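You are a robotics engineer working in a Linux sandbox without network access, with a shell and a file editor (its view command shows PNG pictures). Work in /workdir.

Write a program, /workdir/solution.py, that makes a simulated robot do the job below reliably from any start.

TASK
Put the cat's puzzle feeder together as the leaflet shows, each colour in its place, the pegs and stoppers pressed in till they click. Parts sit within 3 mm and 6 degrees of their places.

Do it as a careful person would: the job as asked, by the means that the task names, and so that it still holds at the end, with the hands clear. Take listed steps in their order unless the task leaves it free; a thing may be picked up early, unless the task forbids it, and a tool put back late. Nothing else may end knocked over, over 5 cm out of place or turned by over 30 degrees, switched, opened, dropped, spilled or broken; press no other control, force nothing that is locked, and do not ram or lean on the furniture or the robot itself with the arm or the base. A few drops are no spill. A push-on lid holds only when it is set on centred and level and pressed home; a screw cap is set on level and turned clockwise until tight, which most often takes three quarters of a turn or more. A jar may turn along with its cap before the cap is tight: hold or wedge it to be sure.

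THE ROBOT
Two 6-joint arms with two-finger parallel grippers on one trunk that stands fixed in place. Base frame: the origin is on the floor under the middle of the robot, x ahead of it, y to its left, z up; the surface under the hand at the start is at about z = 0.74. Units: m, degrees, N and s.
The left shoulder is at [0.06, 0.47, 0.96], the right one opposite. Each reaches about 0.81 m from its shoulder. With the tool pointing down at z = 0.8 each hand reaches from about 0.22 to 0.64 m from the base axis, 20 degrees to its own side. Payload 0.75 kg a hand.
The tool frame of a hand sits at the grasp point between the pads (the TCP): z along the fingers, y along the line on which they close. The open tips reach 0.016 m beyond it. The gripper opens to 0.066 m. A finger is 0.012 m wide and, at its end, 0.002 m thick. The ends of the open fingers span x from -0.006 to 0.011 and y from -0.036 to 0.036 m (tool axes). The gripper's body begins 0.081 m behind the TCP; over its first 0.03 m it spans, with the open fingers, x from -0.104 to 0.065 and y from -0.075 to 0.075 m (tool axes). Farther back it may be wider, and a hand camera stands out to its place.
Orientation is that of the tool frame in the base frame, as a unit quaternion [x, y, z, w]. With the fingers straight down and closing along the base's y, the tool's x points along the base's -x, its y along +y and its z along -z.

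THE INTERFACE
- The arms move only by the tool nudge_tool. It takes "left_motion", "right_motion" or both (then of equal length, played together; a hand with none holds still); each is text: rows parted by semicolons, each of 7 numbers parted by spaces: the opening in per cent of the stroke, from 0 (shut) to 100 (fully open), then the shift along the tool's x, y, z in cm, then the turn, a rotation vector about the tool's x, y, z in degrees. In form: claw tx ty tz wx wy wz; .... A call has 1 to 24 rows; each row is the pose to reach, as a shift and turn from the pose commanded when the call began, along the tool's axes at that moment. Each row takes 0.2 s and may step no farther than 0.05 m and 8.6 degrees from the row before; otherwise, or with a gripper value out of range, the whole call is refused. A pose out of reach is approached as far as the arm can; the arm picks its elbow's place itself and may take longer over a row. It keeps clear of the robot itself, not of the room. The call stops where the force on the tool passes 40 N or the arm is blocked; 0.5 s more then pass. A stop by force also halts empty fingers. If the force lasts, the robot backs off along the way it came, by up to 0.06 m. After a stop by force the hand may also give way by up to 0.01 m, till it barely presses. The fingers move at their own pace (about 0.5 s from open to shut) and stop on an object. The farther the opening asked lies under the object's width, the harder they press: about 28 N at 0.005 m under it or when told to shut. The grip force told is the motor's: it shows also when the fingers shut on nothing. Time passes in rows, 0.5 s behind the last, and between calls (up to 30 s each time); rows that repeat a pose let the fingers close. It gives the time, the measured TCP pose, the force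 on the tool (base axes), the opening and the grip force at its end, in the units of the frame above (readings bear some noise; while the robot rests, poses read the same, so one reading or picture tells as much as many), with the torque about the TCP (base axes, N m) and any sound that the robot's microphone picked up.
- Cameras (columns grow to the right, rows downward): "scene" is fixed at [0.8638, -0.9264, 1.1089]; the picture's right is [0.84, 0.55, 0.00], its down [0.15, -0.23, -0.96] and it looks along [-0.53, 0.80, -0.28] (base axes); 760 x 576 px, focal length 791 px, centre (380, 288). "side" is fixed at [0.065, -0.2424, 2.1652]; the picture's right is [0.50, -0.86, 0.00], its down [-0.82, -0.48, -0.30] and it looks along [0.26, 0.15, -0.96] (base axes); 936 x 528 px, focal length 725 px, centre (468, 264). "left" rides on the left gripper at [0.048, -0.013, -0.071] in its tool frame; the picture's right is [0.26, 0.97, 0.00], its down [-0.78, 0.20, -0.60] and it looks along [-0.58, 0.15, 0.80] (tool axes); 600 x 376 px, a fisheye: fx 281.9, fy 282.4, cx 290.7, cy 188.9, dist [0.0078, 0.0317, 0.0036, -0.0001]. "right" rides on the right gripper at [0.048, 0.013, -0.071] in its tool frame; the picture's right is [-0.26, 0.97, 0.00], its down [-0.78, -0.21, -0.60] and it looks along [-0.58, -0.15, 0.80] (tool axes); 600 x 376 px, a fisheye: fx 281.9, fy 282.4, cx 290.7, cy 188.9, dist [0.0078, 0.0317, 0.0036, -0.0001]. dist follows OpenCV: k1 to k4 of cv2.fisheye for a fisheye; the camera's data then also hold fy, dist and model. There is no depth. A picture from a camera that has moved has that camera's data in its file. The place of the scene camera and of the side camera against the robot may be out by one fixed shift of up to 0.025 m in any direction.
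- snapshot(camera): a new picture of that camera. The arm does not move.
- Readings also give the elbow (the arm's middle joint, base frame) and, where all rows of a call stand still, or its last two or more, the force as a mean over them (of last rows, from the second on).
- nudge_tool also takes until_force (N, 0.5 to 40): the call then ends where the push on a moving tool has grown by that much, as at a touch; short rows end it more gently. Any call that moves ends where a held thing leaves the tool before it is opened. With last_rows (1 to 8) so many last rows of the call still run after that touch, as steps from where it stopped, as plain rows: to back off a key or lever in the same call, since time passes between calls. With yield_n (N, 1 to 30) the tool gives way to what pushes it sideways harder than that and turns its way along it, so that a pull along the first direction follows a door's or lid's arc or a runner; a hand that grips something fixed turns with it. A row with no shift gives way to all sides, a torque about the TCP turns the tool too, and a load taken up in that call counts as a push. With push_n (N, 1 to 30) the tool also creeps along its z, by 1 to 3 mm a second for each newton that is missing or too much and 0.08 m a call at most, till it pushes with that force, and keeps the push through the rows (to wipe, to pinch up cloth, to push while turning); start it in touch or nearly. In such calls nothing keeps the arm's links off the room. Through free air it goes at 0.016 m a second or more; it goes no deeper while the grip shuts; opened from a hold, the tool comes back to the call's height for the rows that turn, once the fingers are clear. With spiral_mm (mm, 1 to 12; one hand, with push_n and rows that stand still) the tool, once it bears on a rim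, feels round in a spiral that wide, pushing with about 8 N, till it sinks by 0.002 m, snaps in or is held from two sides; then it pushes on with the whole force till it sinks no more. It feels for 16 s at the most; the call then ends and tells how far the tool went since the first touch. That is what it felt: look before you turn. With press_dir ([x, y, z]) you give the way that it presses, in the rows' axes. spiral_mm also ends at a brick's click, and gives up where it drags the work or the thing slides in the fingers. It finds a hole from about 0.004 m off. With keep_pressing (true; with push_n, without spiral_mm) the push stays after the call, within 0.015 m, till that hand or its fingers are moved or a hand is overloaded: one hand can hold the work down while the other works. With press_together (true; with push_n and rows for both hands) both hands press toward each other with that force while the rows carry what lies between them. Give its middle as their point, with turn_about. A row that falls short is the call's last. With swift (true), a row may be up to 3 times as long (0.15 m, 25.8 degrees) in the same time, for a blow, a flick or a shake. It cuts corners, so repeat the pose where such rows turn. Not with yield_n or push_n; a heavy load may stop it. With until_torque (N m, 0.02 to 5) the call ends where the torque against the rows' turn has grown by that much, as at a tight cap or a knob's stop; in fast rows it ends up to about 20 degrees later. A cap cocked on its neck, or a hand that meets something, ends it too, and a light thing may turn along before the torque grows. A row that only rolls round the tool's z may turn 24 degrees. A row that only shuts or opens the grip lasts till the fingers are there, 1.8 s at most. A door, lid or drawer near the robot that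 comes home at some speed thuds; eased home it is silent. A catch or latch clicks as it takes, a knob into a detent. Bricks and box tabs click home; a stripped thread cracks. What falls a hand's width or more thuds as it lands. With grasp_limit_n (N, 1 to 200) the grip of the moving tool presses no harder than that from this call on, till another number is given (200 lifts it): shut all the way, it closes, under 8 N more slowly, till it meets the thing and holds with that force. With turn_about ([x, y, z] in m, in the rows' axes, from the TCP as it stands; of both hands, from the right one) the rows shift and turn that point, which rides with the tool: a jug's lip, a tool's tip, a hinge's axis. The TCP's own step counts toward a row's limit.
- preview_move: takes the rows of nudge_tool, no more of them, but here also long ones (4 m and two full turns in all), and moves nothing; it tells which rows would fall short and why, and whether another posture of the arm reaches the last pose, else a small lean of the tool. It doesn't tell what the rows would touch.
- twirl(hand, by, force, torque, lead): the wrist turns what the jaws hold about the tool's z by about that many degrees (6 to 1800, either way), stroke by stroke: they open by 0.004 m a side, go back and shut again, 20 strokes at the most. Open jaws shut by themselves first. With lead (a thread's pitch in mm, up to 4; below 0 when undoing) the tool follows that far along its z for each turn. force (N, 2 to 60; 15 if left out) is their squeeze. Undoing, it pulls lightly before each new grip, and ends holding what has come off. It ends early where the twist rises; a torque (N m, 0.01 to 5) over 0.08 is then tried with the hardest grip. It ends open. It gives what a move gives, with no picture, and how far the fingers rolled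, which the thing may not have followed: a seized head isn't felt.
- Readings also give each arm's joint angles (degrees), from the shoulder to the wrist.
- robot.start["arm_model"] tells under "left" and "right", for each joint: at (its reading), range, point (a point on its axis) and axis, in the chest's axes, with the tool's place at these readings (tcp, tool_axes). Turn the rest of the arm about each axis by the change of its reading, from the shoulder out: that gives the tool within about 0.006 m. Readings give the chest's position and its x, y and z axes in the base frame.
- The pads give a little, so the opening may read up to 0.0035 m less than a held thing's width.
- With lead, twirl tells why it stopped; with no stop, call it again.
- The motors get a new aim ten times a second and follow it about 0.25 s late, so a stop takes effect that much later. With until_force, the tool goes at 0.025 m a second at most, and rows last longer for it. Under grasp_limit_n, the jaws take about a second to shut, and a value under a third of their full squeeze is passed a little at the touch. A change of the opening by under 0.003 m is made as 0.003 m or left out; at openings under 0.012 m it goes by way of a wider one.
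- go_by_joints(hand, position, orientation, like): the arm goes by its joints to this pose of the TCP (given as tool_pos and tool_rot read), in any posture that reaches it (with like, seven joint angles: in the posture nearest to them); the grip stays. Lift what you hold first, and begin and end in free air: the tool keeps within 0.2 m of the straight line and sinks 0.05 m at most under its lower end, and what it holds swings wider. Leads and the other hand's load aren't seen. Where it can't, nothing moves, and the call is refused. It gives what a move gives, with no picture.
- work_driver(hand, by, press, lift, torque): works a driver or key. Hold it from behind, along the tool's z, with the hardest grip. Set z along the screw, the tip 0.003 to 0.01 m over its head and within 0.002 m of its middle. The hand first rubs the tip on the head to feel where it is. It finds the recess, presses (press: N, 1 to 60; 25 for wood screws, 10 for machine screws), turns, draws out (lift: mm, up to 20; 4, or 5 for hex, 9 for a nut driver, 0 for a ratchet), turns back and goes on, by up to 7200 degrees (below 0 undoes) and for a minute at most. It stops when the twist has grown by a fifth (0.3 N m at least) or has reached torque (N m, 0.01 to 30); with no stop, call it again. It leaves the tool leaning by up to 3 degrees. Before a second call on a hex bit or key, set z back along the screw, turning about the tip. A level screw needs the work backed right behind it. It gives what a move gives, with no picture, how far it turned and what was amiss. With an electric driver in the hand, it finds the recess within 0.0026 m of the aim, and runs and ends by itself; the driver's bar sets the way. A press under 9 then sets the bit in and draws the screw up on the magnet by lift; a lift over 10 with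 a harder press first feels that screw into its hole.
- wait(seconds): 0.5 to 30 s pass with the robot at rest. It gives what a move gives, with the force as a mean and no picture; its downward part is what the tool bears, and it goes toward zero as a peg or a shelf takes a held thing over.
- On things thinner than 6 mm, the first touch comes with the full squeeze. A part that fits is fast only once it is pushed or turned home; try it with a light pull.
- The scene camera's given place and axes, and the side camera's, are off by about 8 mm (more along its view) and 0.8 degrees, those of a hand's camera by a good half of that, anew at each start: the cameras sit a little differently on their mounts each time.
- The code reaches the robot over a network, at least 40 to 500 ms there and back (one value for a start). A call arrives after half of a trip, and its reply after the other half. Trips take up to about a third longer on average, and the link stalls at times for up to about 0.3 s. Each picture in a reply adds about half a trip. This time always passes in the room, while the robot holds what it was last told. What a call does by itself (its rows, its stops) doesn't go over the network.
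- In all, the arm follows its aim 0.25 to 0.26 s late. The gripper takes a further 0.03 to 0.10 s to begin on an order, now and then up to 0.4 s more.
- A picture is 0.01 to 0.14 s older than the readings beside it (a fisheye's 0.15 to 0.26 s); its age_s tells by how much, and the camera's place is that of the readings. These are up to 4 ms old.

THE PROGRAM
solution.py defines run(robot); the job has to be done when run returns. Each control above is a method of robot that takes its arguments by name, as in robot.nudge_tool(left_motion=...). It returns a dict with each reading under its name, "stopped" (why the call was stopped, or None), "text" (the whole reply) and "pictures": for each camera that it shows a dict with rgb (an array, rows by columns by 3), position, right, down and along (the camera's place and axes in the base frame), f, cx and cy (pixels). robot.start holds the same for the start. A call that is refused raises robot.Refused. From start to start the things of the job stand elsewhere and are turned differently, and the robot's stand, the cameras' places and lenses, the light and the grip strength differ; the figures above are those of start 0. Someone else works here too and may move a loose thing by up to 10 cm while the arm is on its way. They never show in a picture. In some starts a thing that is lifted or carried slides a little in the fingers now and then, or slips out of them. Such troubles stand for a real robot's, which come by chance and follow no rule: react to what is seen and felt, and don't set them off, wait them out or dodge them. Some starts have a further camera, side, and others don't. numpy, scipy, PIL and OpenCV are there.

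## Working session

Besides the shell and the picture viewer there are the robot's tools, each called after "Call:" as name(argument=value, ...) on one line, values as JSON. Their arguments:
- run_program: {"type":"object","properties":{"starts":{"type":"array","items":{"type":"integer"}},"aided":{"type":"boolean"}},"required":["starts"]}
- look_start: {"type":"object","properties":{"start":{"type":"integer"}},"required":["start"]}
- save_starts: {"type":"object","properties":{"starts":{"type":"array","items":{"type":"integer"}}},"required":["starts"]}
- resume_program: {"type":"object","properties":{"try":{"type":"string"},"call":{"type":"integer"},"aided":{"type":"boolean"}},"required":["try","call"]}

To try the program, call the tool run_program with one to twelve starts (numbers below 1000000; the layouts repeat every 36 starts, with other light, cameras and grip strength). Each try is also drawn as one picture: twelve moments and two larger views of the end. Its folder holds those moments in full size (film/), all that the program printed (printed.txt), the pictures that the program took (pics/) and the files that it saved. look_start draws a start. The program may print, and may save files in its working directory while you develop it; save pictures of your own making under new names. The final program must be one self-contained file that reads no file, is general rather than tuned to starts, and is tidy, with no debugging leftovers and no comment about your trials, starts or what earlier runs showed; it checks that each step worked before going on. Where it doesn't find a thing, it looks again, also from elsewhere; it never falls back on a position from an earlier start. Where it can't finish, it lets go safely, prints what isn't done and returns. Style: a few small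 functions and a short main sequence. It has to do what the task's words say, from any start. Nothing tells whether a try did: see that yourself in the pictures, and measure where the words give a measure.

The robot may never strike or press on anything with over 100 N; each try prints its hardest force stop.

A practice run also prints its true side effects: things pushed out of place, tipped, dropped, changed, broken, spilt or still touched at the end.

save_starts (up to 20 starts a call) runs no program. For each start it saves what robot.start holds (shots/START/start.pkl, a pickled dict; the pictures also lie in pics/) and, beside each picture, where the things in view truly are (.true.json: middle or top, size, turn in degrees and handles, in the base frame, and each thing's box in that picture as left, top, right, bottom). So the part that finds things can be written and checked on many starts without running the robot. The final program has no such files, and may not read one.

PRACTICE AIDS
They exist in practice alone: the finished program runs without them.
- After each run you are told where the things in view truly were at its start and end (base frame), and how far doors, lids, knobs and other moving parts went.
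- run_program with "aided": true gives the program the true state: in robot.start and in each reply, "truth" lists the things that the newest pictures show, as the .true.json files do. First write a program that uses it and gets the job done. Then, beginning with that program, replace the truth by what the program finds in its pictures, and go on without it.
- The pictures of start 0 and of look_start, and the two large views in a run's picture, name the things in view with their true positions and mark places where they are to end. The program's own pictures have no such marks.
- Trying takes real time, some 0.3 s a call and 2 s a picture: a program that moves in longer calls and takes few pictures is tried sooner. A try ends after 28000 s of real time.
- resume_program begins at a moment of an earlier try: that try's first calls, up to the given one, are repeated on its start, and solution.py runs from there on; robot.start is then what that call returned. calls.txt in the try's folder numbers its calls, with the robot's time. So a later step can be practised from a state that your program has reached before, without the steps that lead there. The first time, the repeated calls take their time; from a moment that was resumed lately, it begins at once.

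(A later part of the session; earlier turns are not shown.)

```bash
cd /workdir; cat src/p5*.py src/p6*.py
```

```text
# ---------------------------------------------------------------- parts and grasps

@dataclass(eq=False)
class Kind:
    """A kind of part. Its goals lie in the base's frame, its racks in the mat's; it rests with one of ups upward."""
    name: str
    shape: Shape
    paint: tuple
    turns: np.ndarray
    ups: list
    grasps: list
    goals: list
    entry: float
    racks: list = field(default_factory=list)
    clicks: bool = False


@dataclass(eq=False)
class Part:
    kind: Kind
    pose: np.ndarray
    goal: object = None
    score: float = 0.0

    @property
    def centre(self):
        return carry(self.pose, self.kind.shape.middle[None])[0]


@dataclass(eq=False)
class Grasp:
    pose: np.ndarray
    width: float
    cost: float = 0.0
    rough: bool = False


def pinches(width, depth, leans, *points, turn=np.eye(4)):
    """Grasps that close along the turned y axis, with the tips depth past a point (y, z, cost)."""
    return [Grasp(shift((0, y, z)) @ turn @ aim((0, 0, 0), 0, lean) @ shift(depth * Z - TIP), width, cost)
            for y, z, cost in points for lean in leans]


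def places(spots, z):
    return [shift((*spot, z)) for spot in spots]


ROUND, HALF = spin(2, np.arange(0, 360, 15) * DEG), spin(2, np.array([0, np.pi]))
UP, DOWN, X_UP, Y_UP, ACROSS = np.eye(4), spin(0, np.pi), spin(1, -np.pi / 2), spin(0, np.pi / 2), spin(2, np.pi / 2)
STEEP, SIDEWAYS, BELOW = np.arange(-60, 61, 10), np.array([-120, -105, -90, -75, 75, 90, 105, 120]), np.array([-150, 150, 180])
SLANT = np.r_[STEEP, -55, -45, 45, 55, SIDEWAYS]
KIT = [
    Kind("post", POST, (50, 0.06, 0.27, 0, 85), HALF, [X_UP, Y_UP],
         pinches(0.022, 0.003, SLANT, (0, 0.052, 0), (0, 0.07, 0.4)) + pinches(0.022, 0.003, SIDEWAYS, (0, 0.025, 0.4))
         + pinches(0.014, 0.004, SLANT, (0, 0.05, 0.1), turn=ACROSS),
         places(POST_HOLES, 0.008), 0.014, places([(-0.365, 0.025), (-0.305, 0.025)], 0)),
    Kind("drum", DRUM, (-63, 0.06, 1, 0, 300), np.vstack([ROUND, DOWN @ ROUND]), [X_UP],
         pinches(0.038, 0.008, np.arange(40, 141, 10), (0, 0, 0), (0, 0.022, 0.6), (0, -0.022, 0.6)),
         [shift((-0.075, 0.06, 0.0715)) @ X_UP], 0.0235),
    Kind("stopper", STOPPER, (25, -0.035, 0.11, 0, 90), HALF, [X_UP, Y_UP, DOWN],
         pinches(0.0214, 0.001, np.r_[SLANT, BELOW], (0, 0.007, 0))
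         + pinches(0.0136, 0.001, np.r_[SLANT, BELOW], (0, 0.007, 0), turn=ACROSS)
         + pinches(0.0128, 0.001, np.r_[SIDEWAYS, BELOW], (0, -0.008, 0.5), turn=ACROSS),
         places(POST_HOLES, 0.093), 0.014, clicks=True),
    Kind("tall peg", TALL, (152, 0.08, 1, 0, 300), ROUND, [X_UP],
         pinches(0.018, 0.004, SLANT, (0, 0.034, 0)) + pinches(0.018, 0.004, SIDEWAYS, (0, 0.012, 0.2)),
         places(TALL_HOLES, DECK), 0.013, places(PEG_RACK, 0.014), True),
    Kind("short peg", SHORT, (52, 0.27, 1, 85, 300), ROUND, [X_UP],
         pinches(0.018, 0.004, SLANT, (0, 0.018, 0)) + pinches(0.018, 0.004, SIDEWAYS, (0, 0.005, 0.3))
         + pinches(0.0096, 0.003, SIDEWAYS, (0, -0.008, 0.8)),
         places(SHORT_HOLES, DECK), 0.013, places(PEG_RACK, 0.014), True),
    Kind("fence", FENCE, (213, 0.1, 1, 0, 300), HALF, [X_UP],
         pinches(0.006, 0.004, np.r_[-60:61:5, SIDEWAYS], (0, 0.025, 0), (0.02, 0.024, 0.6), (-0.02, 0.024, 0.6),
                 (0.028, 0.029, 1.2), (-0.028, 0.029, 1.2), turn=ACROSS)
         + pinches(0.04, 0.0015, (-20, 0, 20), (0, 0.02, 1), turn=X_UP @ ACROSS),
         places(FENCE_SLOTS, 0.008), 0.014, places([(u, -0.085) for u in (0.244, 0.29, 0.336)], 0)),
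    Kind("well", WELL, (50, -0.025, 0.08, 70, 300), ROUND, [UP, spin(0, 0.6), X_UP, DOWN],
         pinches(0.044, 0.002, SLANT, (0, 0.022, 0)) + pinches(0.044, 0.002, np.r_[SIDEWAYS, BELOW], (0, 0.008, 0.3)),
         places(RECESSES, 0.008), 0.014),
    *[Kind(name + " cover", COVER, (hue, dull, 1, 0, 300), ROUND, [UP, spin(0, 0.6), spin(0, 2.3)],
           pinches(0.0154, 0.002, STEEP, (0, 0.02, 0)) + pinches(0.048, 0.003, np.r_[SIDEWAYS, BELOW], (0, 0.009, 0.8)),
           places([spot], 0.031), 0.007)
      for name, hue, dull, spot in zip(("red", "yellow", "blue"), (31, 80, 252), (0.16, 0.17, 0.1), RECESSES)]]


def rests(kind):
    """The ways in which a kind may lie, flat or leaning, without those that look alike."""
    leans = twist(np.c_[np.zeros((5, 3)), [0, 0.4, -0.4, 0, 0], [0, 0, 0, 0.4, -0.4], np.zeros(5)])
    poses = (ROUND[:, None, None] @ leans[:, None] @ np.array(kind.ups)).reshape(-1, 4, 4)
    sides = (poses[:, None] @ kind.turns)[..., :3, 0]
    looks = np.c_[poses[:, :3, 2], np.einsum("nki,nkj->nij", sides, sides).reshape(-1, 9) / len(kind.turns)]
    return poses[np.unique((looks * 9.7).round(), axis=0, return_index=True)[1]]


def hand(opening):
    """Groups of spheres (x, y, z, radius) that cover the hand, with more room the farther they lie from the tips."""
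    tip = np.array([(x, y, 0.0155, 0) for y in (0, 0.0023) for x in (-0.0013, 0.0036, 0.0084)])
    root = np.array([(x, y, -0.05, 0.002) for x, y in ((-0.025, 0.0085), (0, 0.0085), (0.0215, 0.0085),
                                                       (-0.025, 0.0185), (0, 0.027), (0.0215, 0.031))])
    slices = [np.vstack(some) for some in np.split(np.array([tip + t * (root - tip) for t in np.linspace(0, 1, 12) ** 1.4]), 4)]
    finger = [group + [0, opening / 2, 0, 0] for group in (*slices, grid([-0.015, 0.018], [0.018], [-0.056, -0.074], [0.015]))]
    return finger + [group * [1, -1, 1, 1] for group in finger] + [
        grid([-0.012, 0.012], np.linspace(-0.06, 0.06, 7), [-0.097], [0.02]),
        grid([-0.089, -0.066, -0.04], [-0.012, 0.012], [-0.1, -0.122], [0.021]),
        grid([0.048], [-0.014, 0.014], [-0.083, -0.1], [0.022]), grid([0], [0], [-0.145, -0.2], [0.045])]


def hand_hulls(tool, opening):
    return np.array([np.c_[Shape.SIDES, -(group[:, :3] @ Shape.SIDES.T + group[:, 3:]).max(0)] for group in hand(opening)]) @ inv(tool)


def gaps(tools, spheres, hulls):
    """The gap between the spheres, carried by each tool pose, and each convex body: (poses, bodies)."""
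    points, radius = carry(tools, spheres[:, :3]).astype(np.float32), spheres[:, 3].astype(np.float32)
    out = np.ones((len(tools), len(hulls)))
    for i in np.flatnonzero((outside(hulls, tools[:, :3, 3] - 0.08 * tools[:, :3, 2]) < 0.2).any(1)):
        out[:, i] = (outside(hulls[i].astype(np.float32), points.reshape(-1, 3)).reshape(len(tools), -1) - radius).min(1)
    return out


def crowding(gap, scale=0.003):
    return np.where(gap.min(-1) > -scale, np.exp(-np.maximum(gap, -scale) / scale).sum(-1), np.inf)


def strain(q):
    """What joint angles cost: nothing in the middle of their ranges, too much beyond them."""
    room = np.minimum(q - LIMITS[0], LIMITS[1] - q)
    return np.where(room.min(-1) > 0, np.exp(-np.maximum(room, 0) / np.radians([5, 5, 15, 20, 10, 8])).sum(-1), np.inf)


BACK, LIFT = 0.05, 0.04
SLACKS = [(0.016, 0), (0.008, 0.5), (0.004, 2)]


def stances(arm, kind, T, grasps, hulls):
    """For each grasp of a part at T, the best of its like ways: the cost, the tool's pose and the opening."""
    tools = T @ kind.turns @ np.array([grasp.pose for grasp in grasps])[:, None]
    cost = ((np.arccos(np.clip(-tools[..., 2, 2], -1, 1)) / (70 * DEG)) ** 2 + 4 * tools[..., 2, 1] ** 2
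            + np.where((tools[..., 2, 2] < -0.1) & (abs(tools[..., 2, 1]) < 0.65), 0, np.inf))
    ok = np.isfinite(cost)
    q = arm.joints(np.array([tools[ok], tools[ok] @ shift(-BACK * Z), shift(LIFT * Z) @ tools[ok]]))
    cost[ok] += strain(q).max(0) + np.where(abs(q - q[0]).max((0, 2)) < 40 * DEG, 0, np.inf)
    widths = np.array([grasp.width for grasp in grasps])
    crowd, opening = np.full(cost.shape, np.inf), np.zeros(cost.shape)
    for width, (slack, extra) in product(set(widths), SLACKS):
        ok = np.isfinite(cost) & (widths == width)[:, None] & (crowd > extra)
        if ok.any():
            spheres = np.vstack(hand(min(width + slack, STROKE)))
            value = 2 * crowding(gaps(tools[ok], spheres, hulls)) + extra
            opening[ok], crowd[ok] = np.where(value < crowd[ok], width + slack, opening[ok]), np.minimum(value, crowd[ok])
    best = np.arange(len(grasps)), np.argmin(cost + crowd, 1)
    return (cost + crowd)[best] + [grasp.cost for grasp in grasps], tools[best], np.minimum(opening[best], STROKE)


# ---------------------------------------------------------------- the work cell

FAINT, LIKELY, SURE = 0.3, 0.5, 0.68


class Cell:
    """The two arms and all that is known about the table."""
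    GROUND = Shape(block(0, 0, 3, 3, -0.2, TABLE))
    BENCH = Shape(block(-0.08, 0, 0.5, 1.6, 0.7, 0.835))

    def __init__(self, robot):
        self.link, self.rig = Link(robot), Rig()
        self.arms = [Arm(self.link, self.rig, side) for side in (-1, 1)]
        self.parts, self.views, self.hints, self.blanks = [], [], [], []
        self.oriented, self.stray, self.leaflet, self.lost_at = False, False, None, None

    def fixtures(self):
        hulls = [self.GROUND.hulls, MAT.hulls, BASE.bounds(self.rig.base)] if self.oriented else [self.GROUND.hulls]
        return np.vstack(hulls + ([] if self.leaflet is None else [LEAFLET.bounds(self.leaflet)]))

    def things(self, *but):
        for arm in self.arms:
            if arm.held:
                arm.held.pose = arm.tool() @ arm.grip
        for part in self.parts:
            if part.goal is not None:
                part.pose = self.rig.base @ part.goal
        return np.vstack([BASE.hulls[:0]] + [part.kind.shape.bounds(part.pose) for part in self.parts if part not in but])

    def obstacles(self, *but):
        return np.vstack([self.fixtures(), self.BENCH.bounds(self.rig.robot), self.things(*but)])

    def loose(self, kind):
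        return [part for part in self.parts if part.kind is kind and part.goal is None]

    def lacks(self, kind):
        return len(kind.goals) - sum(part.kind is kind for part in self.parts)

    def snap(self, arm):
        return self.link("snapshot", camera=arm.name)["pictures"][arm.name]

    def look(self, arm):
        view = View(self.snap(arm), arm)
        self.stray = not self.rig.register(view, np.vstack([self.things(), self.other(arm).hulls()]))
        return view

    def watch(self, arm):
        """A look before a fine move, for which the mat and the base have to be in their places."""
        view = self.look(arm)
        if self.stray:
            raise Trouble("the base or the mat has moved")
        return view

    def route(self, arm, start, end):
        """Joint readings from start to end, arched up and drawn in as far as the scene calls for."""
        spheres, hulls = np.vstack(hand(arm.width)), np.vstack([self.obstacles(arm.held), self.other(arm).hulls()])
        if arm.held:
            spheres = np.vstack([spheres, np.c_[carry(arm.grip, arm.held.kind.shape.samples), np.zeros(40)]])
        t, best = np.linspace(0, 1, 25)[:, None], (-np.inf, None)
        need = np.minimum(0.035, gaps(arm.tool(np.array([start, end])), spheres, hulls).min(1))
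        need = np.minimum(0.03, np.minimum(need[0] + 0.1 * t, need[1] + 0.1 * (1 - t)))[:, 0] - 0.004
        for rise, tuck in ((0, 0), (4, 0), (8, 0), (14, 0), (14, 12), (22, 10), (30, 25), (45, 35)):
            arch = np.minimum(1, 6 * np.minimum(t, 1 - t)) * np.radians([0, -rise - tuck / 2, tuck, 0, 0, 0])
            path = start + np.clip(1.2 * t - 0.1 if rise else t, 0, 1) * (end - start) + arch
            room = (gaps(arm.tool(path), spheres, hulls).min(1) - need).min()
            best = max(best, (room, path[[2, 4, 12, 20, 22, 24]] if rise else path[[12, 24]]), key=lambda one: one[0])
            if room > 0:
                break
        return list(best[1])

    def park(self, arm):
        self.travel(arm, solve_arm(arm.side, aim((0.3, 0.48 * arm.side, 1.03), 0)))

    def travel(self, arm, end, opening=None):
        arm.follow(self.route(arm, arm.q, end) + [end], opening)

    def other(self, arm):
        return self.arms[self.arms[0] is arm]

    def use(self, arm):
        """Gets the other arm out of the way."""
        other = self.other(arm)
        if links(other.side, other.q)[1][1, 3] * other.side < 0.44:
            self.park(other)

    def viewpoint(self, arm, target, distance, heading=90):
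        """The joint readings and their cost for a clear view of the target, looking toward about that heading."""
        headings, leans = grid(np.arange(0, 360, 15), np.arange(-15, 50, 10)).T
        tools = spin(2, headings * DEG) @ spin(1, np.pi - leans * DEG)
        tools = shift(target) @ tools @ shift(-arm.mount[:3, 3] - distance * unit(np.array([-0.26, 0.04 * arm.side, 1])))
        q = arm.joints(tools)
        cost = strain(q) + ((leans + 10) / 45) ** 2 + (1 - np.cos((headings - heading) * DEG)) + 0.1 * norm(q - arm.q)
        cost += crowding(gaps(tools, np.vstack(hand(STROKE)), self.obstacles()) - 0.025, 0.02)
        return cost.min(), q[cost.argmin()]

    def look_at(self, target, distance, heading=90):
        cost, q, arm = min(((*self.viewpoint(arm, target, distance, heading), arm) for arm in self.arms if not arm.held),
                           key=lambda one: one[0])
        if np.isfinite(cost):
            self.use(arm)
            self.travel(arm, q, STROKE)
            return self.look(arm)

    def orient(self):
        """Finds each camera's mount, the base and the mat, and with them each arm's first calibration."""
        spots = grid(np.arange(0.26, 0.64, 0.012), np.arange(-0.24, 0.2, 0.012), np.arange(0, 360, 6) * DEG)
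        for arm in self.arms:
            arm.anchor()
        for arm in self.arms:
            self.use(arm)
            pictures = [self.link.robot.start["pictures"][arm.name]]
            for x, y, heading in ((0.33, 0.1, -20), (0.28, 0.05, -10), (0.42, 0.12, -15), (0.36, 0.2, -50), (0.3, 0.14, 0)):
                self.travel(arm, solve_arm(arm.side, aim((x, y * arm.side, 1.01), heading * arm.side, -6)), STROKE)
                pictures.append(self.snap(arm))
                arm.mount = find_mount(pictures, arm)
                if self.place_view(View(pictures[-1], arm), self.rig.robot @ flat_pose(*spots.T, MAT_HEIGHT), not self.oriented):
                    break
            else:
                raise Trouble("the base was not found")
        self.find_leaflet()

    def find_base(self):
        """Finds the base and the mat again, if a view of the whole confirms that one of them has moved."""
        spots = grid(*[np.arange(-0.13, 0.131, 0.01)] * 2, np.arange(-45, 46, 5) * DEG)
        for heading in (90, 45, 135):
            view = self.look_at(self.rig.base[:3, 3], 0.3, heading)
            if view and (not self.stray or self.place_view(view, self.rig.base @ flat_pose(*spots.T), True, 0.7) and not self.stray):
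                return
        raise Trouble("the base was not found again")

    def place_view(self, view, guesses, anew, strict=1.0):
        """Calibrates the view's arm by the base; anew also finds the mat, and the base's place on it."""
        T, found = sweep(BASE, guesses, [view], np.array([0.01, 0.01, 0.015, 0.08, 0.08, 0.05]), (7, 5, 3.5, 2.5, 1.5))
        if found.share < 0.7 * strict or found.hits.sum() < 170 * strict:
            return False
        base = flat_pose(*planar(T)) if anew else self.rig.base
        view.pose = base @ inv(T) @ view.pose
        if anew:
            spots = grid(*(base[:2, 3:] + np.arange(-0.18, 0.181, 0.008)), np.arange(-12, 13, 2) * DEG)
            T, found = sweep(MAT, flat_pose(*spots.T), [view], np.array([5, 5, 1, 3, 3, 15]) * 1e-3, (5, 3.5, 2.5, 1.5))
            if found.share < 0.6 * strict or found.hits.sum() < 120 * strict:
                return False
            back = inv(flat_pose(*planar(T)))
            view.pose, self.rig.robot, self.views = back @ view.pose, back @ self.rig.robot, []
            self.leaflet, self.oriented = None if self.leaflet is None else back @ self.leaflet, True
            self.rig.reset(back @ base)
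        self.rig.adopt(view)
        self.stray = not self.rig.register(view, self.things())
        self.views.append(view)
        return True

    def find_leaflet(self):
        spots = grid(np.arange(-0.35, 0.35, 0.015), np.arange(0.13, 0.36, 0.01), np.arange(-30, 31, 3) * DEG)
        self.leaflet = sweep(LEAFLET, flat_pose(*spots.T) @ LEAN, self.views, np.array([10, 4, 6, 5, 20, 20]) * 1e-3, (5, 3.5, 2.5, 1.5))[0]

    def balance(self, arm):
        """Sets the camera's white balance by the mat."""
        spots, tones = grid(np.arange(-0.41, 0.41, 0.01), np.arange(-0.165, 0.135, 0.01), [0]), []
        for view in (view for view in self.views if view.arm is arm):
            points = carry(inv(view.pose), spots)
            seen = view.sees(points, self.fixtures()[2:] @ view.pose)
            tones.append(view.sample(view.rgb, view.project(points)[None])[0][seen])
        arm.gains = np.array([92, 104, 109]) / np.median(np.vstack(tones), 0)

    def hiding(self, *but):
        """What may hide a part, as a function of the view."""
        hulls = np.vstack([self.fixtures()[1:], self.things(*but)])
        return lambda view: hulls @ view.pose

    def unexplained(self, view):
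        """The part of the picture that shows neither the fingers, the leaflet nor a known part."""
        mask, camera = view.clear.copy(), inv(view.pose)
        for shape, T in [(LEAFLET, self.leaflet)] + [(part.kind.shape, part.pose) for part in self.parts]:
            points = carry(camera @ T, shape.points)
            if points[:, 2].max() > 0:
                view.blot(mask, points[cv2.convexHull(view.project(points).astype(np.float32), returnPoints=False)[:, 0]]
                          if shape is not LEAFLET else points)
        return mask

    def best_views(self, views, point, most=4):
        local = [carry(inv(view.pose), point[None]) for view in views]
        hide = self.fixtures()[-1:]
        ranked = [(norm(p)[0] ** 2 / p[0, 2], i) for i, p in enumerate(local) if views[i].sees(p, hide @ views[i].pose)[0]]
        return [views[i] for _, i in sorted(ranked)[:most]]

    def terrain(self):
        """The height of the fixtures' tops, as a function of points."""
        spots, hulls = grid(np.arange(-0.7, 0.7, 0.002), np.arange(-0.3, 0.4, 0.002), [0]), self.fixtures()[:-1]
        heights = np.max([np.where(outside(hull[None, :12], spots)[0] < 0, -hull[12, 3], TABLE) for hull in hulls], 0).reshape(700, 350)
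        return lambda p: heights[np.clip((p[..., 0] * 500 + 350.5).astype(int), 0, 699), np.clip((p[..., 1] * 500 + 150.5).astype(int), 0, 349)]

    def guesses(self, kind, spot, views, masks, ground):
        """The few resting poses near a spot that best cover the kind's paint and meet edges."""
        shape, square = kind.shape, grid(np.arange(-2, 3), np.arange(-2, 3), [0])
        poses = shift(spot + 0.17 * shape.radius * square) @ rests(kind)[:, None] @ shift(-shape.middle)
        rim = carry(poses, shape.samples)
        poses[..., 2, 3] += (ground(rim) - rim[..., 2]).max(-1)
        inner = carry(poses, shape.middle + 0.9 * (shape.samples - shape.middle))
        fill, ranked = painted(kind.paint, inner.reshape(len(poses), -1, 3), views, masks).reshape(inner.shape[:3]).mean(-1), []
        for i in np.argsort(-fill.max(1))[:90]:
            near, edges, count = shift(0.0015 * square) @ poses[i, fill[i].argmax()], 0, 10
            for view, camera in ((view, inv(view.pose)) for view in views[:3]):
                outline = view.outline(shape, camera @ near[12], 0.015)
                edges, count = edges + view.match(outline, camera @ near, 1.5), count + outline[2].sum()
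            ranked.append((edges.max() / count * np.sqrt(fill[i].max()), near[edges.argmax()]))
        return [T for _, T in sorted(ranked, key=lambda one: -one[0])[:4]]

    def weigh(self, kind, T, views, masks, sigma=(2, 2, 2, 100, 100, 100), blurs=(2.5, 1.5)):
        """Fits a part's outline near T and rates it by its edges and its paint."""
        T, found = fit_pose(kind.shape, T, views, np.array(sigma) * 1e-3, shift(carry(T, kind.shape.middle[None])[0]),
                            self.hiding(), blurs=blurs, gap=0.008)
        points = carry(T, kind.shape.middle + 0.85 * (kind.shape.samples - kind.shape.middle))
        fill = np.average(painted(kind.paint, points[None], views, masks)[0], weights=1e-3 + (outside(self.fixtures(), points) > 0).all(0))
        return Part(kind, T, score=found.share * fill ** 0.25)

    def search(self, kind, views):
        """Adds the missing parts of a kind that the views show, and notes faint ones for a closer look."""
        missing, ground = self.lacks(kind), self.terrain()
        masks = {view: self.unexplained(view) for view in views}
        spots = grid(np.linspace(-0.62, 0.62, 310), np.arange(-0.2, 0.38, 0.004), [0]).reshape(310, -1, 3)
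        spots[..., 2] = ground(spots) + np.ptp(kind.shape.corners, axis=0).min() / 2
        heat, blur = painted(kind.paint, spots, views, masks.values()), kind.shape.radius / 0.016
        heat[(outside(MAT.hulls[1:, :12], spots.reshape(-1, 3)) < 0.004).any(0).reshape(heat.shape)] *= 0.4
        heat = cv2.GaussianBlur(heat, (0, 0), blur) - 1.3 * cv2.GaussianBlur(heat, (0, 0), 3 * blur)
        peaks = (heat == cv2.dilate(heat, np.ones((5, 5)))) & (heat > 0.04)
        peaks = list(spots[peaks][np.argsort(-heat[peaks])][:2 * missing + 4])
        homes, found = self.homes(kind), []
        for i, spot in enumerate([carry(T, kind.shape.middle[None])[0] for T in homes] + peaks):
            near = self.best_views(views, spot)
            blots = [masks[view] for view in near]
            if near and i < len(homes):
                found.append(self.weigh(kind, homes[i], near, blots, (1, 1, 1, 10, 10, 10), ()))
            elif near and sum(part.score > SURE for part in self.apart(found)) < missing:
                found += [self.weigh(kind, T, near, blots) for T in self.guesses(kind, spot, near, blots, ground)]
        for part in found:
            part.score -= 0.05 * min(3, sum(norm(blank - part.centre) < 0.015 for blank in self.blanks))
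        found = self.apart(found)
        self.parts += [part for part in found if part.score > LIKELY][:missing]
        self.hints += [part.centre for part in found if FAINT < part.score <= LIKELY][:2 * self.lacks(kind)]

    def homes(self, kind):
        """The poses in which a kind stands in its rack or in the base."""
        return kind.racks + [self.rig.base @ goal for goal in kind.goals]

    def apart(self, found):
        """The best of the found parts that don't run into each other or into known ones."""
        kept = []
        for part in sorted(found, key=lambda one: -one.score):
            hulls = np.vstack([self.things()] + [other.kind.shape.bounds(other.pose) for other in kept])
            shape = part.kind.shape
            core = carry(part.pose, shape.middle + 0.7 * (shape.samples - shape.middle))
            if (outside(hulls, core) < 0).any(0).mean() < 0.1:
                kept.append(part)
        return kept
```

```bash
cd /workdir; cat src/p7*.py src/p8*.py
```

```text
# ---------------------------------------------------------------- planning

@dataclass
class Leg:
    """One hand's share of a move: where it takes the part and, for a hand-over, where it then holds it out."""
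    arm: Arm
    grasp: Grasp
    tool: np.ndarray
    opening: float
    offer: np.ndarray = None


@dataclass(eq=False)
class Stop:
    """A pose of a part, which it enters from that height above. rest is the cost of getting from there to the goal."""
    pose: np.ndarray
    entry: float = 0.0
    rest: float = 100.0
    goal: object = None

    def rate(self, arms, kind, grasps, hulls, only=None):
        """Works out what it costs each arm to hold the part here by each grasp."""
        self.arms, self.grasps = arms, grasps
        self.ways = {arm: stances(arm, kind, self.pose, grasps, hulls) for arm in arms if only in (None, arm)}
        self.cost = np.array([self.ways[arm][0] if arm in self.ways else np.full(len(grasps), np.inf) for arm in arms])
        return self

    def leg(self, index):
        i, k = np.unravel_index(index, self.cost.shape)
        _, tools, openings = self.ways[self.arms[i]]
        return Leg(self.arms[i], self.grasps[k], tools[k], openings[k])


def clear_spots(cell, part):
    """Spots with room for the part, before each arm and between them."""
    spots = grid(np.arange(-0.52, 0.53, 0.01), np.arange(-0.14, 0.18, 0.01), [0.006])
    rim = outside(MAT.hulls[:1, :12], spots)[0]
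    room = np.minimum(outside(np.vstack([cell.fixtures()[2:], cell.things(part)]), spots).min(0), abs(rim) + 0.01) - part.kind.shape.radius
    spots[:, 2] = np.where(rim < 0, 0, TABLE)
    wishes = carry(cell.rig.robot, np.array([[0.45, y, MAT_HEIGHT] for y in (-0.4, 0, 0.4)]))
    return [spots[np.argmax(np.minimum(room, 0.05) * 5 - norm(spots - wish) - 9 * (room < 0.006))] for wish in wishes]


def grounded(shape, T, low=np.inf):
    """The pose T, moved so that the shape stands over the origin and nothing, nor the height low, is under it."""
    return shift(-min(low, carry(T, shape.corners)[:, 2].min()) * Z - carry(T, shape.middle[None])[0] * [1, 1, 0]) @ T


def spare_stops(cell, part):
    """Where the part may be put down for a while: in a free rack or on a clear spot."""
    kind, things = part.kind, cell.things(part)
    stops = [Stop(T, kind.entry) for T in kind.racks if (outside(things, carry(T, kind.shape.samples)) > 0).all()]
    for spot, up in product(clear_spots(cell, part), kind.ups[:2 if kind.turns is HALF else 1]):
        stops += [Stop(T) for T in shift(spot) @ ROUND[::24 if up is UP else 3] @ grounded(kind.shape, up)]
    return stops


def last_resorts(cell, arm):
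    """Stops at which the hand can lay its part down, however that lies in the fingers."""
    hanging = grounded(arm.held.kind.shape, aim(0 * Z, 0, 15) @ arm.grip, -0.02)
    return [Stop(T, rest=200) for spot in clear_spots(cell, arm.held) for T in shift(spot) @ ROUND[::3] @ hanging]


def rough_grasps(cell, part, hulls):
    """The best few shallow or skewed grasps, which only serve to get the part out of a tight spot."""
    skews = grid([0], [0], [0, -0.0025], [-0.3, 0, 0.3], [0], [-0.35, 0, 0.35])
    grasps = [Grasp(grasp.pose @ shift(TIP) @ twist(skew) @ shift(-TIP), grasp.width + 0.006 * norm(skew), grasp.cost + 2 + 3 * norm(skew), True)
              for grasp in part.kind.grasps for skew in skews]
    cost = Stop(part.pose).rate(cell.arms, part.kind, grasps, hulls).cost.min(0)
    return [grasps[i] for i in np.argsort(cost)[:12] if np.isfinite(cost[i])]


def chart(cell, part, goal, grasps, hulls):
    """The goal and the spare stops, rated, each with its cost to the goal."""
    stops = [Stop(cell.rig.base @ goal, part.kind.entry, 0, goal)] + spare_stops(cell, part)
    for stop in stops:
        stop.rate(cell.arms, part.kind, grasps, hulls)
    stops[0].cost[:, [grasp.rough for grasp in grasps]] = np.inf
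    for stop in stops[1:] * 2:
        stop.rest = min(stop.rest, 2 + min((stop.cost + after.cost).min() + after.rest for after in stops))
    return stops


def hand_overs(cell, kind, here, onward, hulls):
    """Ways to pass the part to the other hand: their cost and their legs."""
    firm = np.where([grasp.rough for grasp in here.grasps], np.inf, here.cost)
    for index in np.argsort(firm, axis=None)[:40:5]:
        first = here.leg(index)
        for lean, roll in product((45, 70), range(-135, 180, 45)):
            offer = cell.rig.robot @ aim((0.42, 0, MAT_HEIGHT + 0.16), -75 * first.arm.side, lean, roll)
            cost = firm.flat[index] + strain(first.arm.joints(offer)) + 3
            if np.isfinite(cost):
                both = np.vstack([hulls, hand_hulls(offer, first.grasp.width)])
                air = Stop(offer @ inv(first.grasp.pose)).rate(cell.arms, kind, here.grasps, both, cell.other(first.arm))
                total = cost + air.cost + np.where([grasp.rough for grasp in here.grasps], np.inf, onward)
                yield total.min(), [replace(first, offer=offer), air.leg(total.argmin())]


def choose(cell, parts, goal, doubt):
    """The part that is easiest to bring to the goal; one that lies on the base comes first."""
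    def effort(part):
        here, end = (Stop(T).rate(cell.arms, part.kind, part.kind.grasps, cell.obstacles(part)).cost for T in (part.pose, cell.rig.base @ goal))
        on_base = outside(BASE.bounds(cell.rig.base)[:, :12], part.centre[None])[0, 0] < 0
        return min((here + end).min(), 6) + min(here.min(), 12) + 2 * doubt * RNG.exponential() - 50 * on_base
    return min(parts, key=effort)


def plan(cell, part, goal, doubt):
    """The legs of the part's next move and the stops that it may go to. With doubt, other grasps get their turn."""
    kind, hulls = part.kind, cell.obstacles(part)
    here = Stop(part.pose).rate(cell.arms, kind, kind.grasps, hulls)
    if here.cost.min() + doubt > 4:
        here.rate(cell.arms, kind, kind.grasps + rough_grasps(cell, part, hulls), hulls)
    here.cost += doubt * RNG.exponential(size=here.cost.shape)
    stops = chart(cell, part, goal, here.grasps, hulls)
    onward = np.min([stop.cost + stop.rest for stop in stops], 0)
    ways = [((here.cost + onward).min(), [here.leg(np.argmin(here.cost + onward))])]
    if ways[0][0] > 7:
        ways += hand_overs(cell, kind, here, onward, hulls)
    cost, legs = min(ways, key=lambda way: way[0])
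    if cost > 100:
        raise Trouble(f"no way to move the {kind.name}")
    return legs, stops[legs[0].grasp.rough:]


# ---------------------------------------------------------------- finding

SEARCH_ORDER = [KIT[i] for i in (0, 5, 1, 7, 8, 9, 3, 4, 6, 2)]


def zigzag(us, vs):
    return [(u, v) for i, u in enumerate(us) for v in vs[::(-1) ** i]]


SURVEYS = [(zigzag((-0.13, -0.38), (-0.14, -0.03, 0.08)) + zigzag((0.13, 0.38), (0.08, -0.03, -0.14)), 0.28, 90),
           (zigzag((-0.47, -0.27), (-0.12, 0.12)) + [(0, -0.14), (0, 0.14)] + zigzag((0.27, 0.47), (0.12, -0.12)), 0.22, 45),
           (zigzag((-0.52, -0.34, -0.16), (-0.08, 0.18)) + zigzag((0.16, 0.34, 0.52), (0.18, -0.08)), 0.22, 135)]


def survey(cell, spots, distance, heading=90):
    """Looks at the spots in turn and adds the missing parts that show."""
    for spot in spots:
        view = cell.look_at(np.array([*spot[:2], 0]), distance, heading)
        cell.views += [view] if view else []
    for view in cell.views:
        cell.rig.register(view, cell.things())
    if not cell.parts:
        cell.find_leaflet()
        for arm in cell.arms:
            cell.balance(arm)
    cell.hints = []
    for kind in filter(cell.lacks, SEARCH_ORDER):
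        cell.search(kind, cell.views)
        for view in cell.views:
            view.maps.pop(kind.paint, None)


def hunt(cell, enough):
    """Looks round the place where a part was lost and then, till there is enough, all over and closely at faint finds."""
    if cell.lost_at is not None:
        near, cell.lost_at = cell.lost_at, None
        survey(cell, [near - 0.03 * Y, near + 0.05 * Y], 0.24)
    for spots, distance, heading in SURVEYS:
        if not enough():
            survey(cell, spots, distance, heading)
        if cell.hints and not enough():
            survey(cell, cell.hints[:6], 0.17, 180 - heading)


def offset(kind, A, B):
    """How far apart (m) and how far turned (degrees) two poses of a part are, but for its symmetry."""
    turn = Rotation.from_matrix((inv(A) @ B @ kind.turns)[:, :3, :3]).magnitude().min()
    tilt = np.arccos(min(1, abs(A[:3, 2] @ B[:3, 2]) if len(kind.turns) > len(ROUND) else A[:3, 2] @ B[:3, 2]))
    return norm(carry(A, kind.shape.middle[None]) - carry(B, kind.shape.middle[None]))[0], (turn if kind.turns is HALF else tilt) / DEG


def within(kind, A, B, far, turned):
    return np.less(offset(kind, A, B), (far, turned)).all()


def laid_flat(cell, kind, T):
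    """The pose in which a part would rest squarely on what is under it, if T is near to one."""
    homes = [home for home in cell.homes(kind) if within(kind, home, T, 0.003, 6)]
    ups = np.vstack([Z, -Z, X, -X, Y, -Y] if kind.turns is HALF else [Z, -Z, unit(T[2, :3] * [1, 1, 0])]) @ T[:3, :3].T
    lean, middle = np.cross(ups[ups[:, 2].argmax()], Z), shift(carry(T, kind.shape.middle[None])[0])
    flat = middle @ twist([0, 0, 0, *lean]) @ inv(middle) @ T
    rim = carry(flat, kind.shape.points)
    rise = homes[0][2, 3] - flat[2, 3] if homes else (cell.terrain()(rim) - rim[:, 2]).max()
    return shift(rise * Z) @ flat if norm(lean) < 0.11 and abs(rise) < 0.003 else None


def recheck(cell, part, views):
    """The best fit of a resting part in fresh views, at its pose or at others near it."""
    kind = part.kind
    cell.parts.remove(part)
    masks = [cell.unexplained(view) for view in views]
    best = cell.weigh(kind, part.pose, views, masks, (2, 2, 1, 50, 50, 70), (3.5, 2.5, 1.5))
    if best.score < 0.75:
        others = [cell.weigh(kind, T, views, masks) for T in cell.guesses(kind, part.centre, views, masks, cell.terrain())]
        best = max([best] + cell.apart(others), key=lambda one: one.score + 0.08 * (one is best))
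    flat = laid_flat(cell, kind, best.pose)
    if flat is not None:
        flat = cell.weigh(kind, flat, views, masks, (1, 1, 0.08, 1.5, 1.5, 30), ())
        best = flat if flat.score > best.score - 0.08 else best
    cell.parts.append(part)
    return best


def make_sure(cell, part, view, least=LIKELY):
    """Rechecks a part in this view, else from farther off. One that doesn't show is forgotten."""
    views, best = [view], recheck(cell, part, [view])
    if best.score < LIKELY:
        views = [view for view in (cell.look_at(part.centre, 0.19, heading) for heading in (45, 135)) if view] or views
        best = max(best, recheck(cell, part, views), key=lambda one: one.score)
    if best.score < least:
        forget(cell, part, views)
        raise Trouble(f"the {part.kind.name} isn't where it was")
    part.pose, part.score = best.pose, best.score


def forget(cell, part, views=()):
    cell.parts.remove(part)
    cell.views, cell.lost_at = list(views), part.centre
    cell.blanks.append(part.centre)


# ---------------------------------------------------------------- handling

def check_hold(cell, arm):
    """Measures how the held part lies in the fingers: near to how it was taken, unless it has plainly slid."""
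    if arm.width < 0.002:
        raise Trouble(f"the {arm.held.kind.name} slipped out")
    view = View(cell.watch(arm).picture, arm, False)
    view.pose, planes = arm.mount, faces(FINGER[0]) @ shift(-arm.width / 2 * Y)
    fingers = np.array([planes, planes * [1, -1, 1, 1]]) @ arm.mount
    (arm.grip, near), (slid, wide) = (
        fit_pose(arm.held.kind.shape, arm.first_grip, [view], np.array(sigma) * 1e-3, shift(TIP), lambda _: fingers, blurs=blurs, gap=0.008, trust=trust)
        for sigma, blurs, trust in (((0.7, 0.3, 0.7, 15, 20, 15), (2.5, 1.5), 0.1), ((3, 0.5, 3, 40, 150, 40), (6, 4, 2.5, 1.5), 0.02)))
    if wide.share > near.share + 0.1:
        arm.grip = arm.first_grip = slid


def follow_part(part, before, tool):
    """The tool's pose for a part that turned out to lie a little otherwise; round parts don't turn it about their axis."""
    middle = shift(part.kind.shape.middle)
    step = untwist(inv(before @ middle) @ part.pose @ middle)
    step[5] *= part.kind.turns is HALF
    return before @ middle @ twist(step) @ inv(before @ middle) @ tool


def close_on(part, leg, tool):
    """Goes in from the stand-off and shuts the fingers. Returns whether they hold the part."""
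    arm = leg.arm
    arm.creep(tool @ shift(-0.012 * Z))
    arm.step(tool)
    grip = inv(arm.tool()) @ part.pose
    arm.grip = arm.first_grip = shift(-(grip @ inv(part.pose) @ tool @ shift(TIP))[1, 3] * Y) @ grip
    arm.squeeze(0)
    if abs(arm.width + 0.001 - leg.grasp.width) < (0.007 if leg.grasp.rough else 0.003) and arm.width > 0.002:
        return True
    arm.let_go(leg.opening)
    return False


def take(cell, part, leg):
    arm, before = leg.arm, part.pose
    stand_off = arm.joints(leg.tool @ shift(-BACK * Z))
    cell.use(arm)
    cell.travel(arm, stand_off, leg.opening)
    make_sure(cell, part, cell.watch(arm))
    tool = follow_part(part, before, leg.tool)
    if not within(part.kind, before, part.pose, 0.008, 20) or gaps(tool[None], np.vstack(hand(leg.opening)), cell.obstacles(part)).min() < -0.0045:
        raise Trouble(f"the {part.kind.name} lies otherwise")
    cell.use(arm)
    if norm(arm.tool()[:3, 3] - arm.tool(stand_off)[:3, 3]) > 0.015:
        cell.travel(arm, stand_off, leg.opening)
        cell.watch(arm)
    if not close_on(part, leg, tool):
        forget(cell, part)
        raise Trouble(f"the fingers missed the {part.kind.name}")
    arm.held, cell.views = part, []
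    arm.glide(shift(LIFT * Z) @ arm.tool())
    check_hold(cell, arm)


def pass_on(cell, part, first, second):
    giver, taker, kind = first.arm, second.arm, part.kind
    cell.travel(giver, giver.joints(first.offer))
    check_hold(cell, giver)
    hulls = np.vstack([cell.obstacles(part), giver.hulls()])
    air = Stop(part.pose).rate([taker], kind, [second.grasp], hulls)
    if np.isinf(air.cost).all():
        raise Trouble(f"the {kind.name} can't be passed on")
    second = air.leg(0)
    cell.travel(taker, taker.joints(second.tool @ shift(-BACK * Z)), second.opening)
    view, before = cell.look(taker), part.pose
    part.pose = fit_pose(kind.shape, before, [view], np.array([2, 2, 2, 20, 20, 20]) * 1e-3, shift(part.centre),
                         lambda view: giver.hulls() @ view.pose, blurs=(5, 3.5, 2.5, 1.5), gap=0.008, trust=0.1)[0]
    if not close_on(part, second, follow_part(part, before, second.tool)):
        raise Trouble(f"the other hand missed the {kind.name}")
    taker.held = part
    giver.let_go(first.opening)
    cell.park(giver)
    check_hold(cell, taker)


class Placing:
    """Brings a held part to the best of the stops that its grip allows."""

    def __init__(self, cell, arm, stops):
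        kind, hulls = arm.held.kind, cell.obstacles(arm.held)
        stops = [stop.rate([arm], kind, [Grasp(inv(arm.grip), arm.width + 0.002)], hulls) for stop in stops + last_resorts(cell, arm)]
        self.cell, self.arm, self.stop = cell, arm, min(stops, key=lambda stop: stop.cost.min() + stop.rest)
        if np.isinf(self.stop.cost).all():
            raise Trouble(f"the {kind.name} can't be put down")
        self.leg, depth = self.stop.leg(0), kind.shape.corners @ self.stop.pose[2, :3]
        self.turn, self.foot = inv(self.stop.pose) @ self.leg.tool @ arm.grip, kind.shape.corners[depth < depth.min() + 0.0015].mean(0)
        self.foot = carry(inv(self.turn), self.foot[None])

    def target(self):
        return (self.stop.pose if self.stop.goal is None else self.cell.rig.base @ self.stop.goal) @ self.turn

    def tool(self, height):
        """The tool's pose with the part this high over its place."""
        return shift(height * Z) @ self.target() @ inv(self.arm.grip)

    def height(self):
        return (carry(self.arm.tool() @ self.arm.grip, self.foot) - carry(self.target(), self.foot))[0, 2]

    def enter(self, feel):
        """Lines the part up and lowers it into its hole, at need by feel. Returns whether it went in."""
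        arm, entry = self.arm, self.stop.entry
        arm.creep(self.tool(entry + 0.008))
        check_hold(self.cell, arm)
        arm.creep(self.tool(entry + 0.003))
        arm.step(self.tool(entry - 0.006))
        if feel and self.height() > entry - 0.003:
            arm.seek()
            self.cell.rig.loosen(Rig.BOARD, [0.001, 0.001, 0.005])
        return self.height() < entry - 0.003

    def lower(self):
        arm, kind, entry = self.arm, self.arm.held.kind, self.stop.entry
        self.cell.travel(arm, arm.joints(self.tool(entry + 0.025)))
        check_hold(self.cell, arm)
        if not entry:
            arm.creep(self.tool(0.008))
        elif not any(self.enter(feel) for feel in (False, False, True, True, True)):
            raise Trouble(f"the {kind.name} won't go in")
        arm.step(self.tool(-0.001))
        clicks = kind.clicks and self.stop.goal is not None
        forces = (4, 8, 12, 16) if clicks else (3, 6) if entry and self.height() > 0.002 else ()
        arm.press(self.tool(0), carry(arm.grip, self.foot)[0], forces)
        self.cell.rig.loosen(Rig.BOARD, [3e-4, 3e-4, 1e-3])


def push_home(cell, part, goal):
    """Presses a part in from above with the shut fingertips."""
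    top = (0, part.kind.shape.corners[:, 2].max(), 0)
    pokes = pinches(0, 0, STEEP, top) + pinches(0, 0, STEEP, top, turn=ACROSS)
    stop = Stop(cell.rig.base @ goal).rate(cell.arms, part.kind, pokes, cell.obstacles(part))
    if np.isfinite(stop.cost).any():
        leg = stop.leg(stop.cost.argmin())
        cell.use(leg.arm)
        cell.travel(leg.arm, leg.arm.joints(shift(0.035 * Z) @ leg.tool), 0)
        cell.watch(leg.arm)
        leg.arm.creep(shift(0.012 * Z) @ leg.tool)
        leg.arm.press(leg.tool, TIP, (0, 6, 12, 18, 24))
        part.goal = goal if cell.link.latched else None
        leg.arm.glide(shift(LIFT * Z) @ leg.tool)


def put(cell, arm, stops):
    """Puts the held part at one of the stops and checks it there: by its click, or else by sight."""
    part, kind, link, placing = arm.held, arm.held.kind, cell.link, Placing(cell, arm, stops)
    goal, link.latched = placing.stop.goal, False
    try:
        placing.lower()
    except Trouble:
        if not link.latched:
            raise
    part.pose, part.goal = placing.target(), goal if link.latched else None
    arm.let_go(placing.leg.opening)
    if goal is not None and link.latched:
        return
    part.goal = None
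    make_sure(cell, part, cell.watch(arm), FAINT if placing.stop.entry else LIKELY)
    if goal is not None and kind.clicks and within(kind, part.pose, placing.target(), 0.01, 10):
        push_home(cell, part, goal)
    elif not kind.clicks and within(kind, part.pose, placing.target(), 0.0025, 5):
        part.goal = goal


def recover(cell):
    """After trouble: backs both hands off, finds a moved base again and puts down what is still held."""
    for arm in sorted(cell.arms, key=lambda arm: arm.held is not None):
        hulls, part = cell.obstacles(arm.held), arm.held
        if part and arm.width < 0.002:
            arm.held = None
            forget(cell, part)
        if arm.held and part.centre[2] < 0.13:
            arm.glide(shift(0.025 * Z) @ arm.tool())
        elif not arm.held and gaps(arm.tool()[None], np.vstack(hand(arm.width)), hulls).min() < 0.015:
            arm.let_go(max(arm.opening, arm.width + 0.008))
    if cell.stray:
        cell.find_base()
    for arm in cell.arms:
        if arm.held:
            check_hold(cell, arm)
            put(cell, arm, chart(cell, arm.held, arm.held.kind.goals[0], arm.held.kind.grasps, cell.obstacles(arm.held))[1:])


def move_part(cell, kind, goal, doubt):
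    """Brings a part of the kind to the goal, or to a stop on the way there."""
    hunt(cell, lambda: cell.loose(kind))
    if not cell.loose(kind):
        raise Trouble(f"no {kind.name} was found")
    part = choose(cell, cell.loose(kind), goal, doubt)
    legs, stops = plan(cell, part, goal, doubt)
    take(cell, part, legs[0])
    if legs[1:]:
        pass_on(cell, part, *legs)
    put(cell, legs[-1].arm, stops)


def persist(cell, action, done, tries=12):
    """Repeats an action, with more doubt after each trouble, till it is done. Returns the last trouble if it never is."""
    trouble, troubles = None, 0
    for _ in range(tries):
        try:
            if trouble:
                recover(cell)
            trouble = None
            if not done():
                action(min(0.4 * troubles, 2))
        except Trouble as new:
            trouble, troubles = new, troubles + 1
        if done() and not trouble:
            return None
    return trouble or Trouble("it didn't stay in place")


def steps(cell):
    """The leaflet's steps; among parts of a kind, the place that is hardest to reach comes first."""
    shoulders = carry(cell.rig.robot, np.array([[0.06, 0.47, 0.96], [0.06, -0.47, 0.96]]))
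    return [(kind, goal) for kind in KIT for goal in sorted(kind.goals, key=lambda T: -norm(shoulders - (cell.rig.base @ T)[:3, 3]).min())]


def run(robot):
    cell = Cell(robot)
    cell.orient()
    hunt(cell, lambda: not any(map(cell.lacks, KIT)))
    for kind, goal in steps(cell):
        trouble = persist(cell, lambda doubt: move_part(cell, kind, goal, doubt), lambda: any(part.goal is goal for part in cell.parts))
        if trouble:
            print("not done:", kind.name, trouble)
            break
    for arm in cell.arms:
        cell.park(arm)
```

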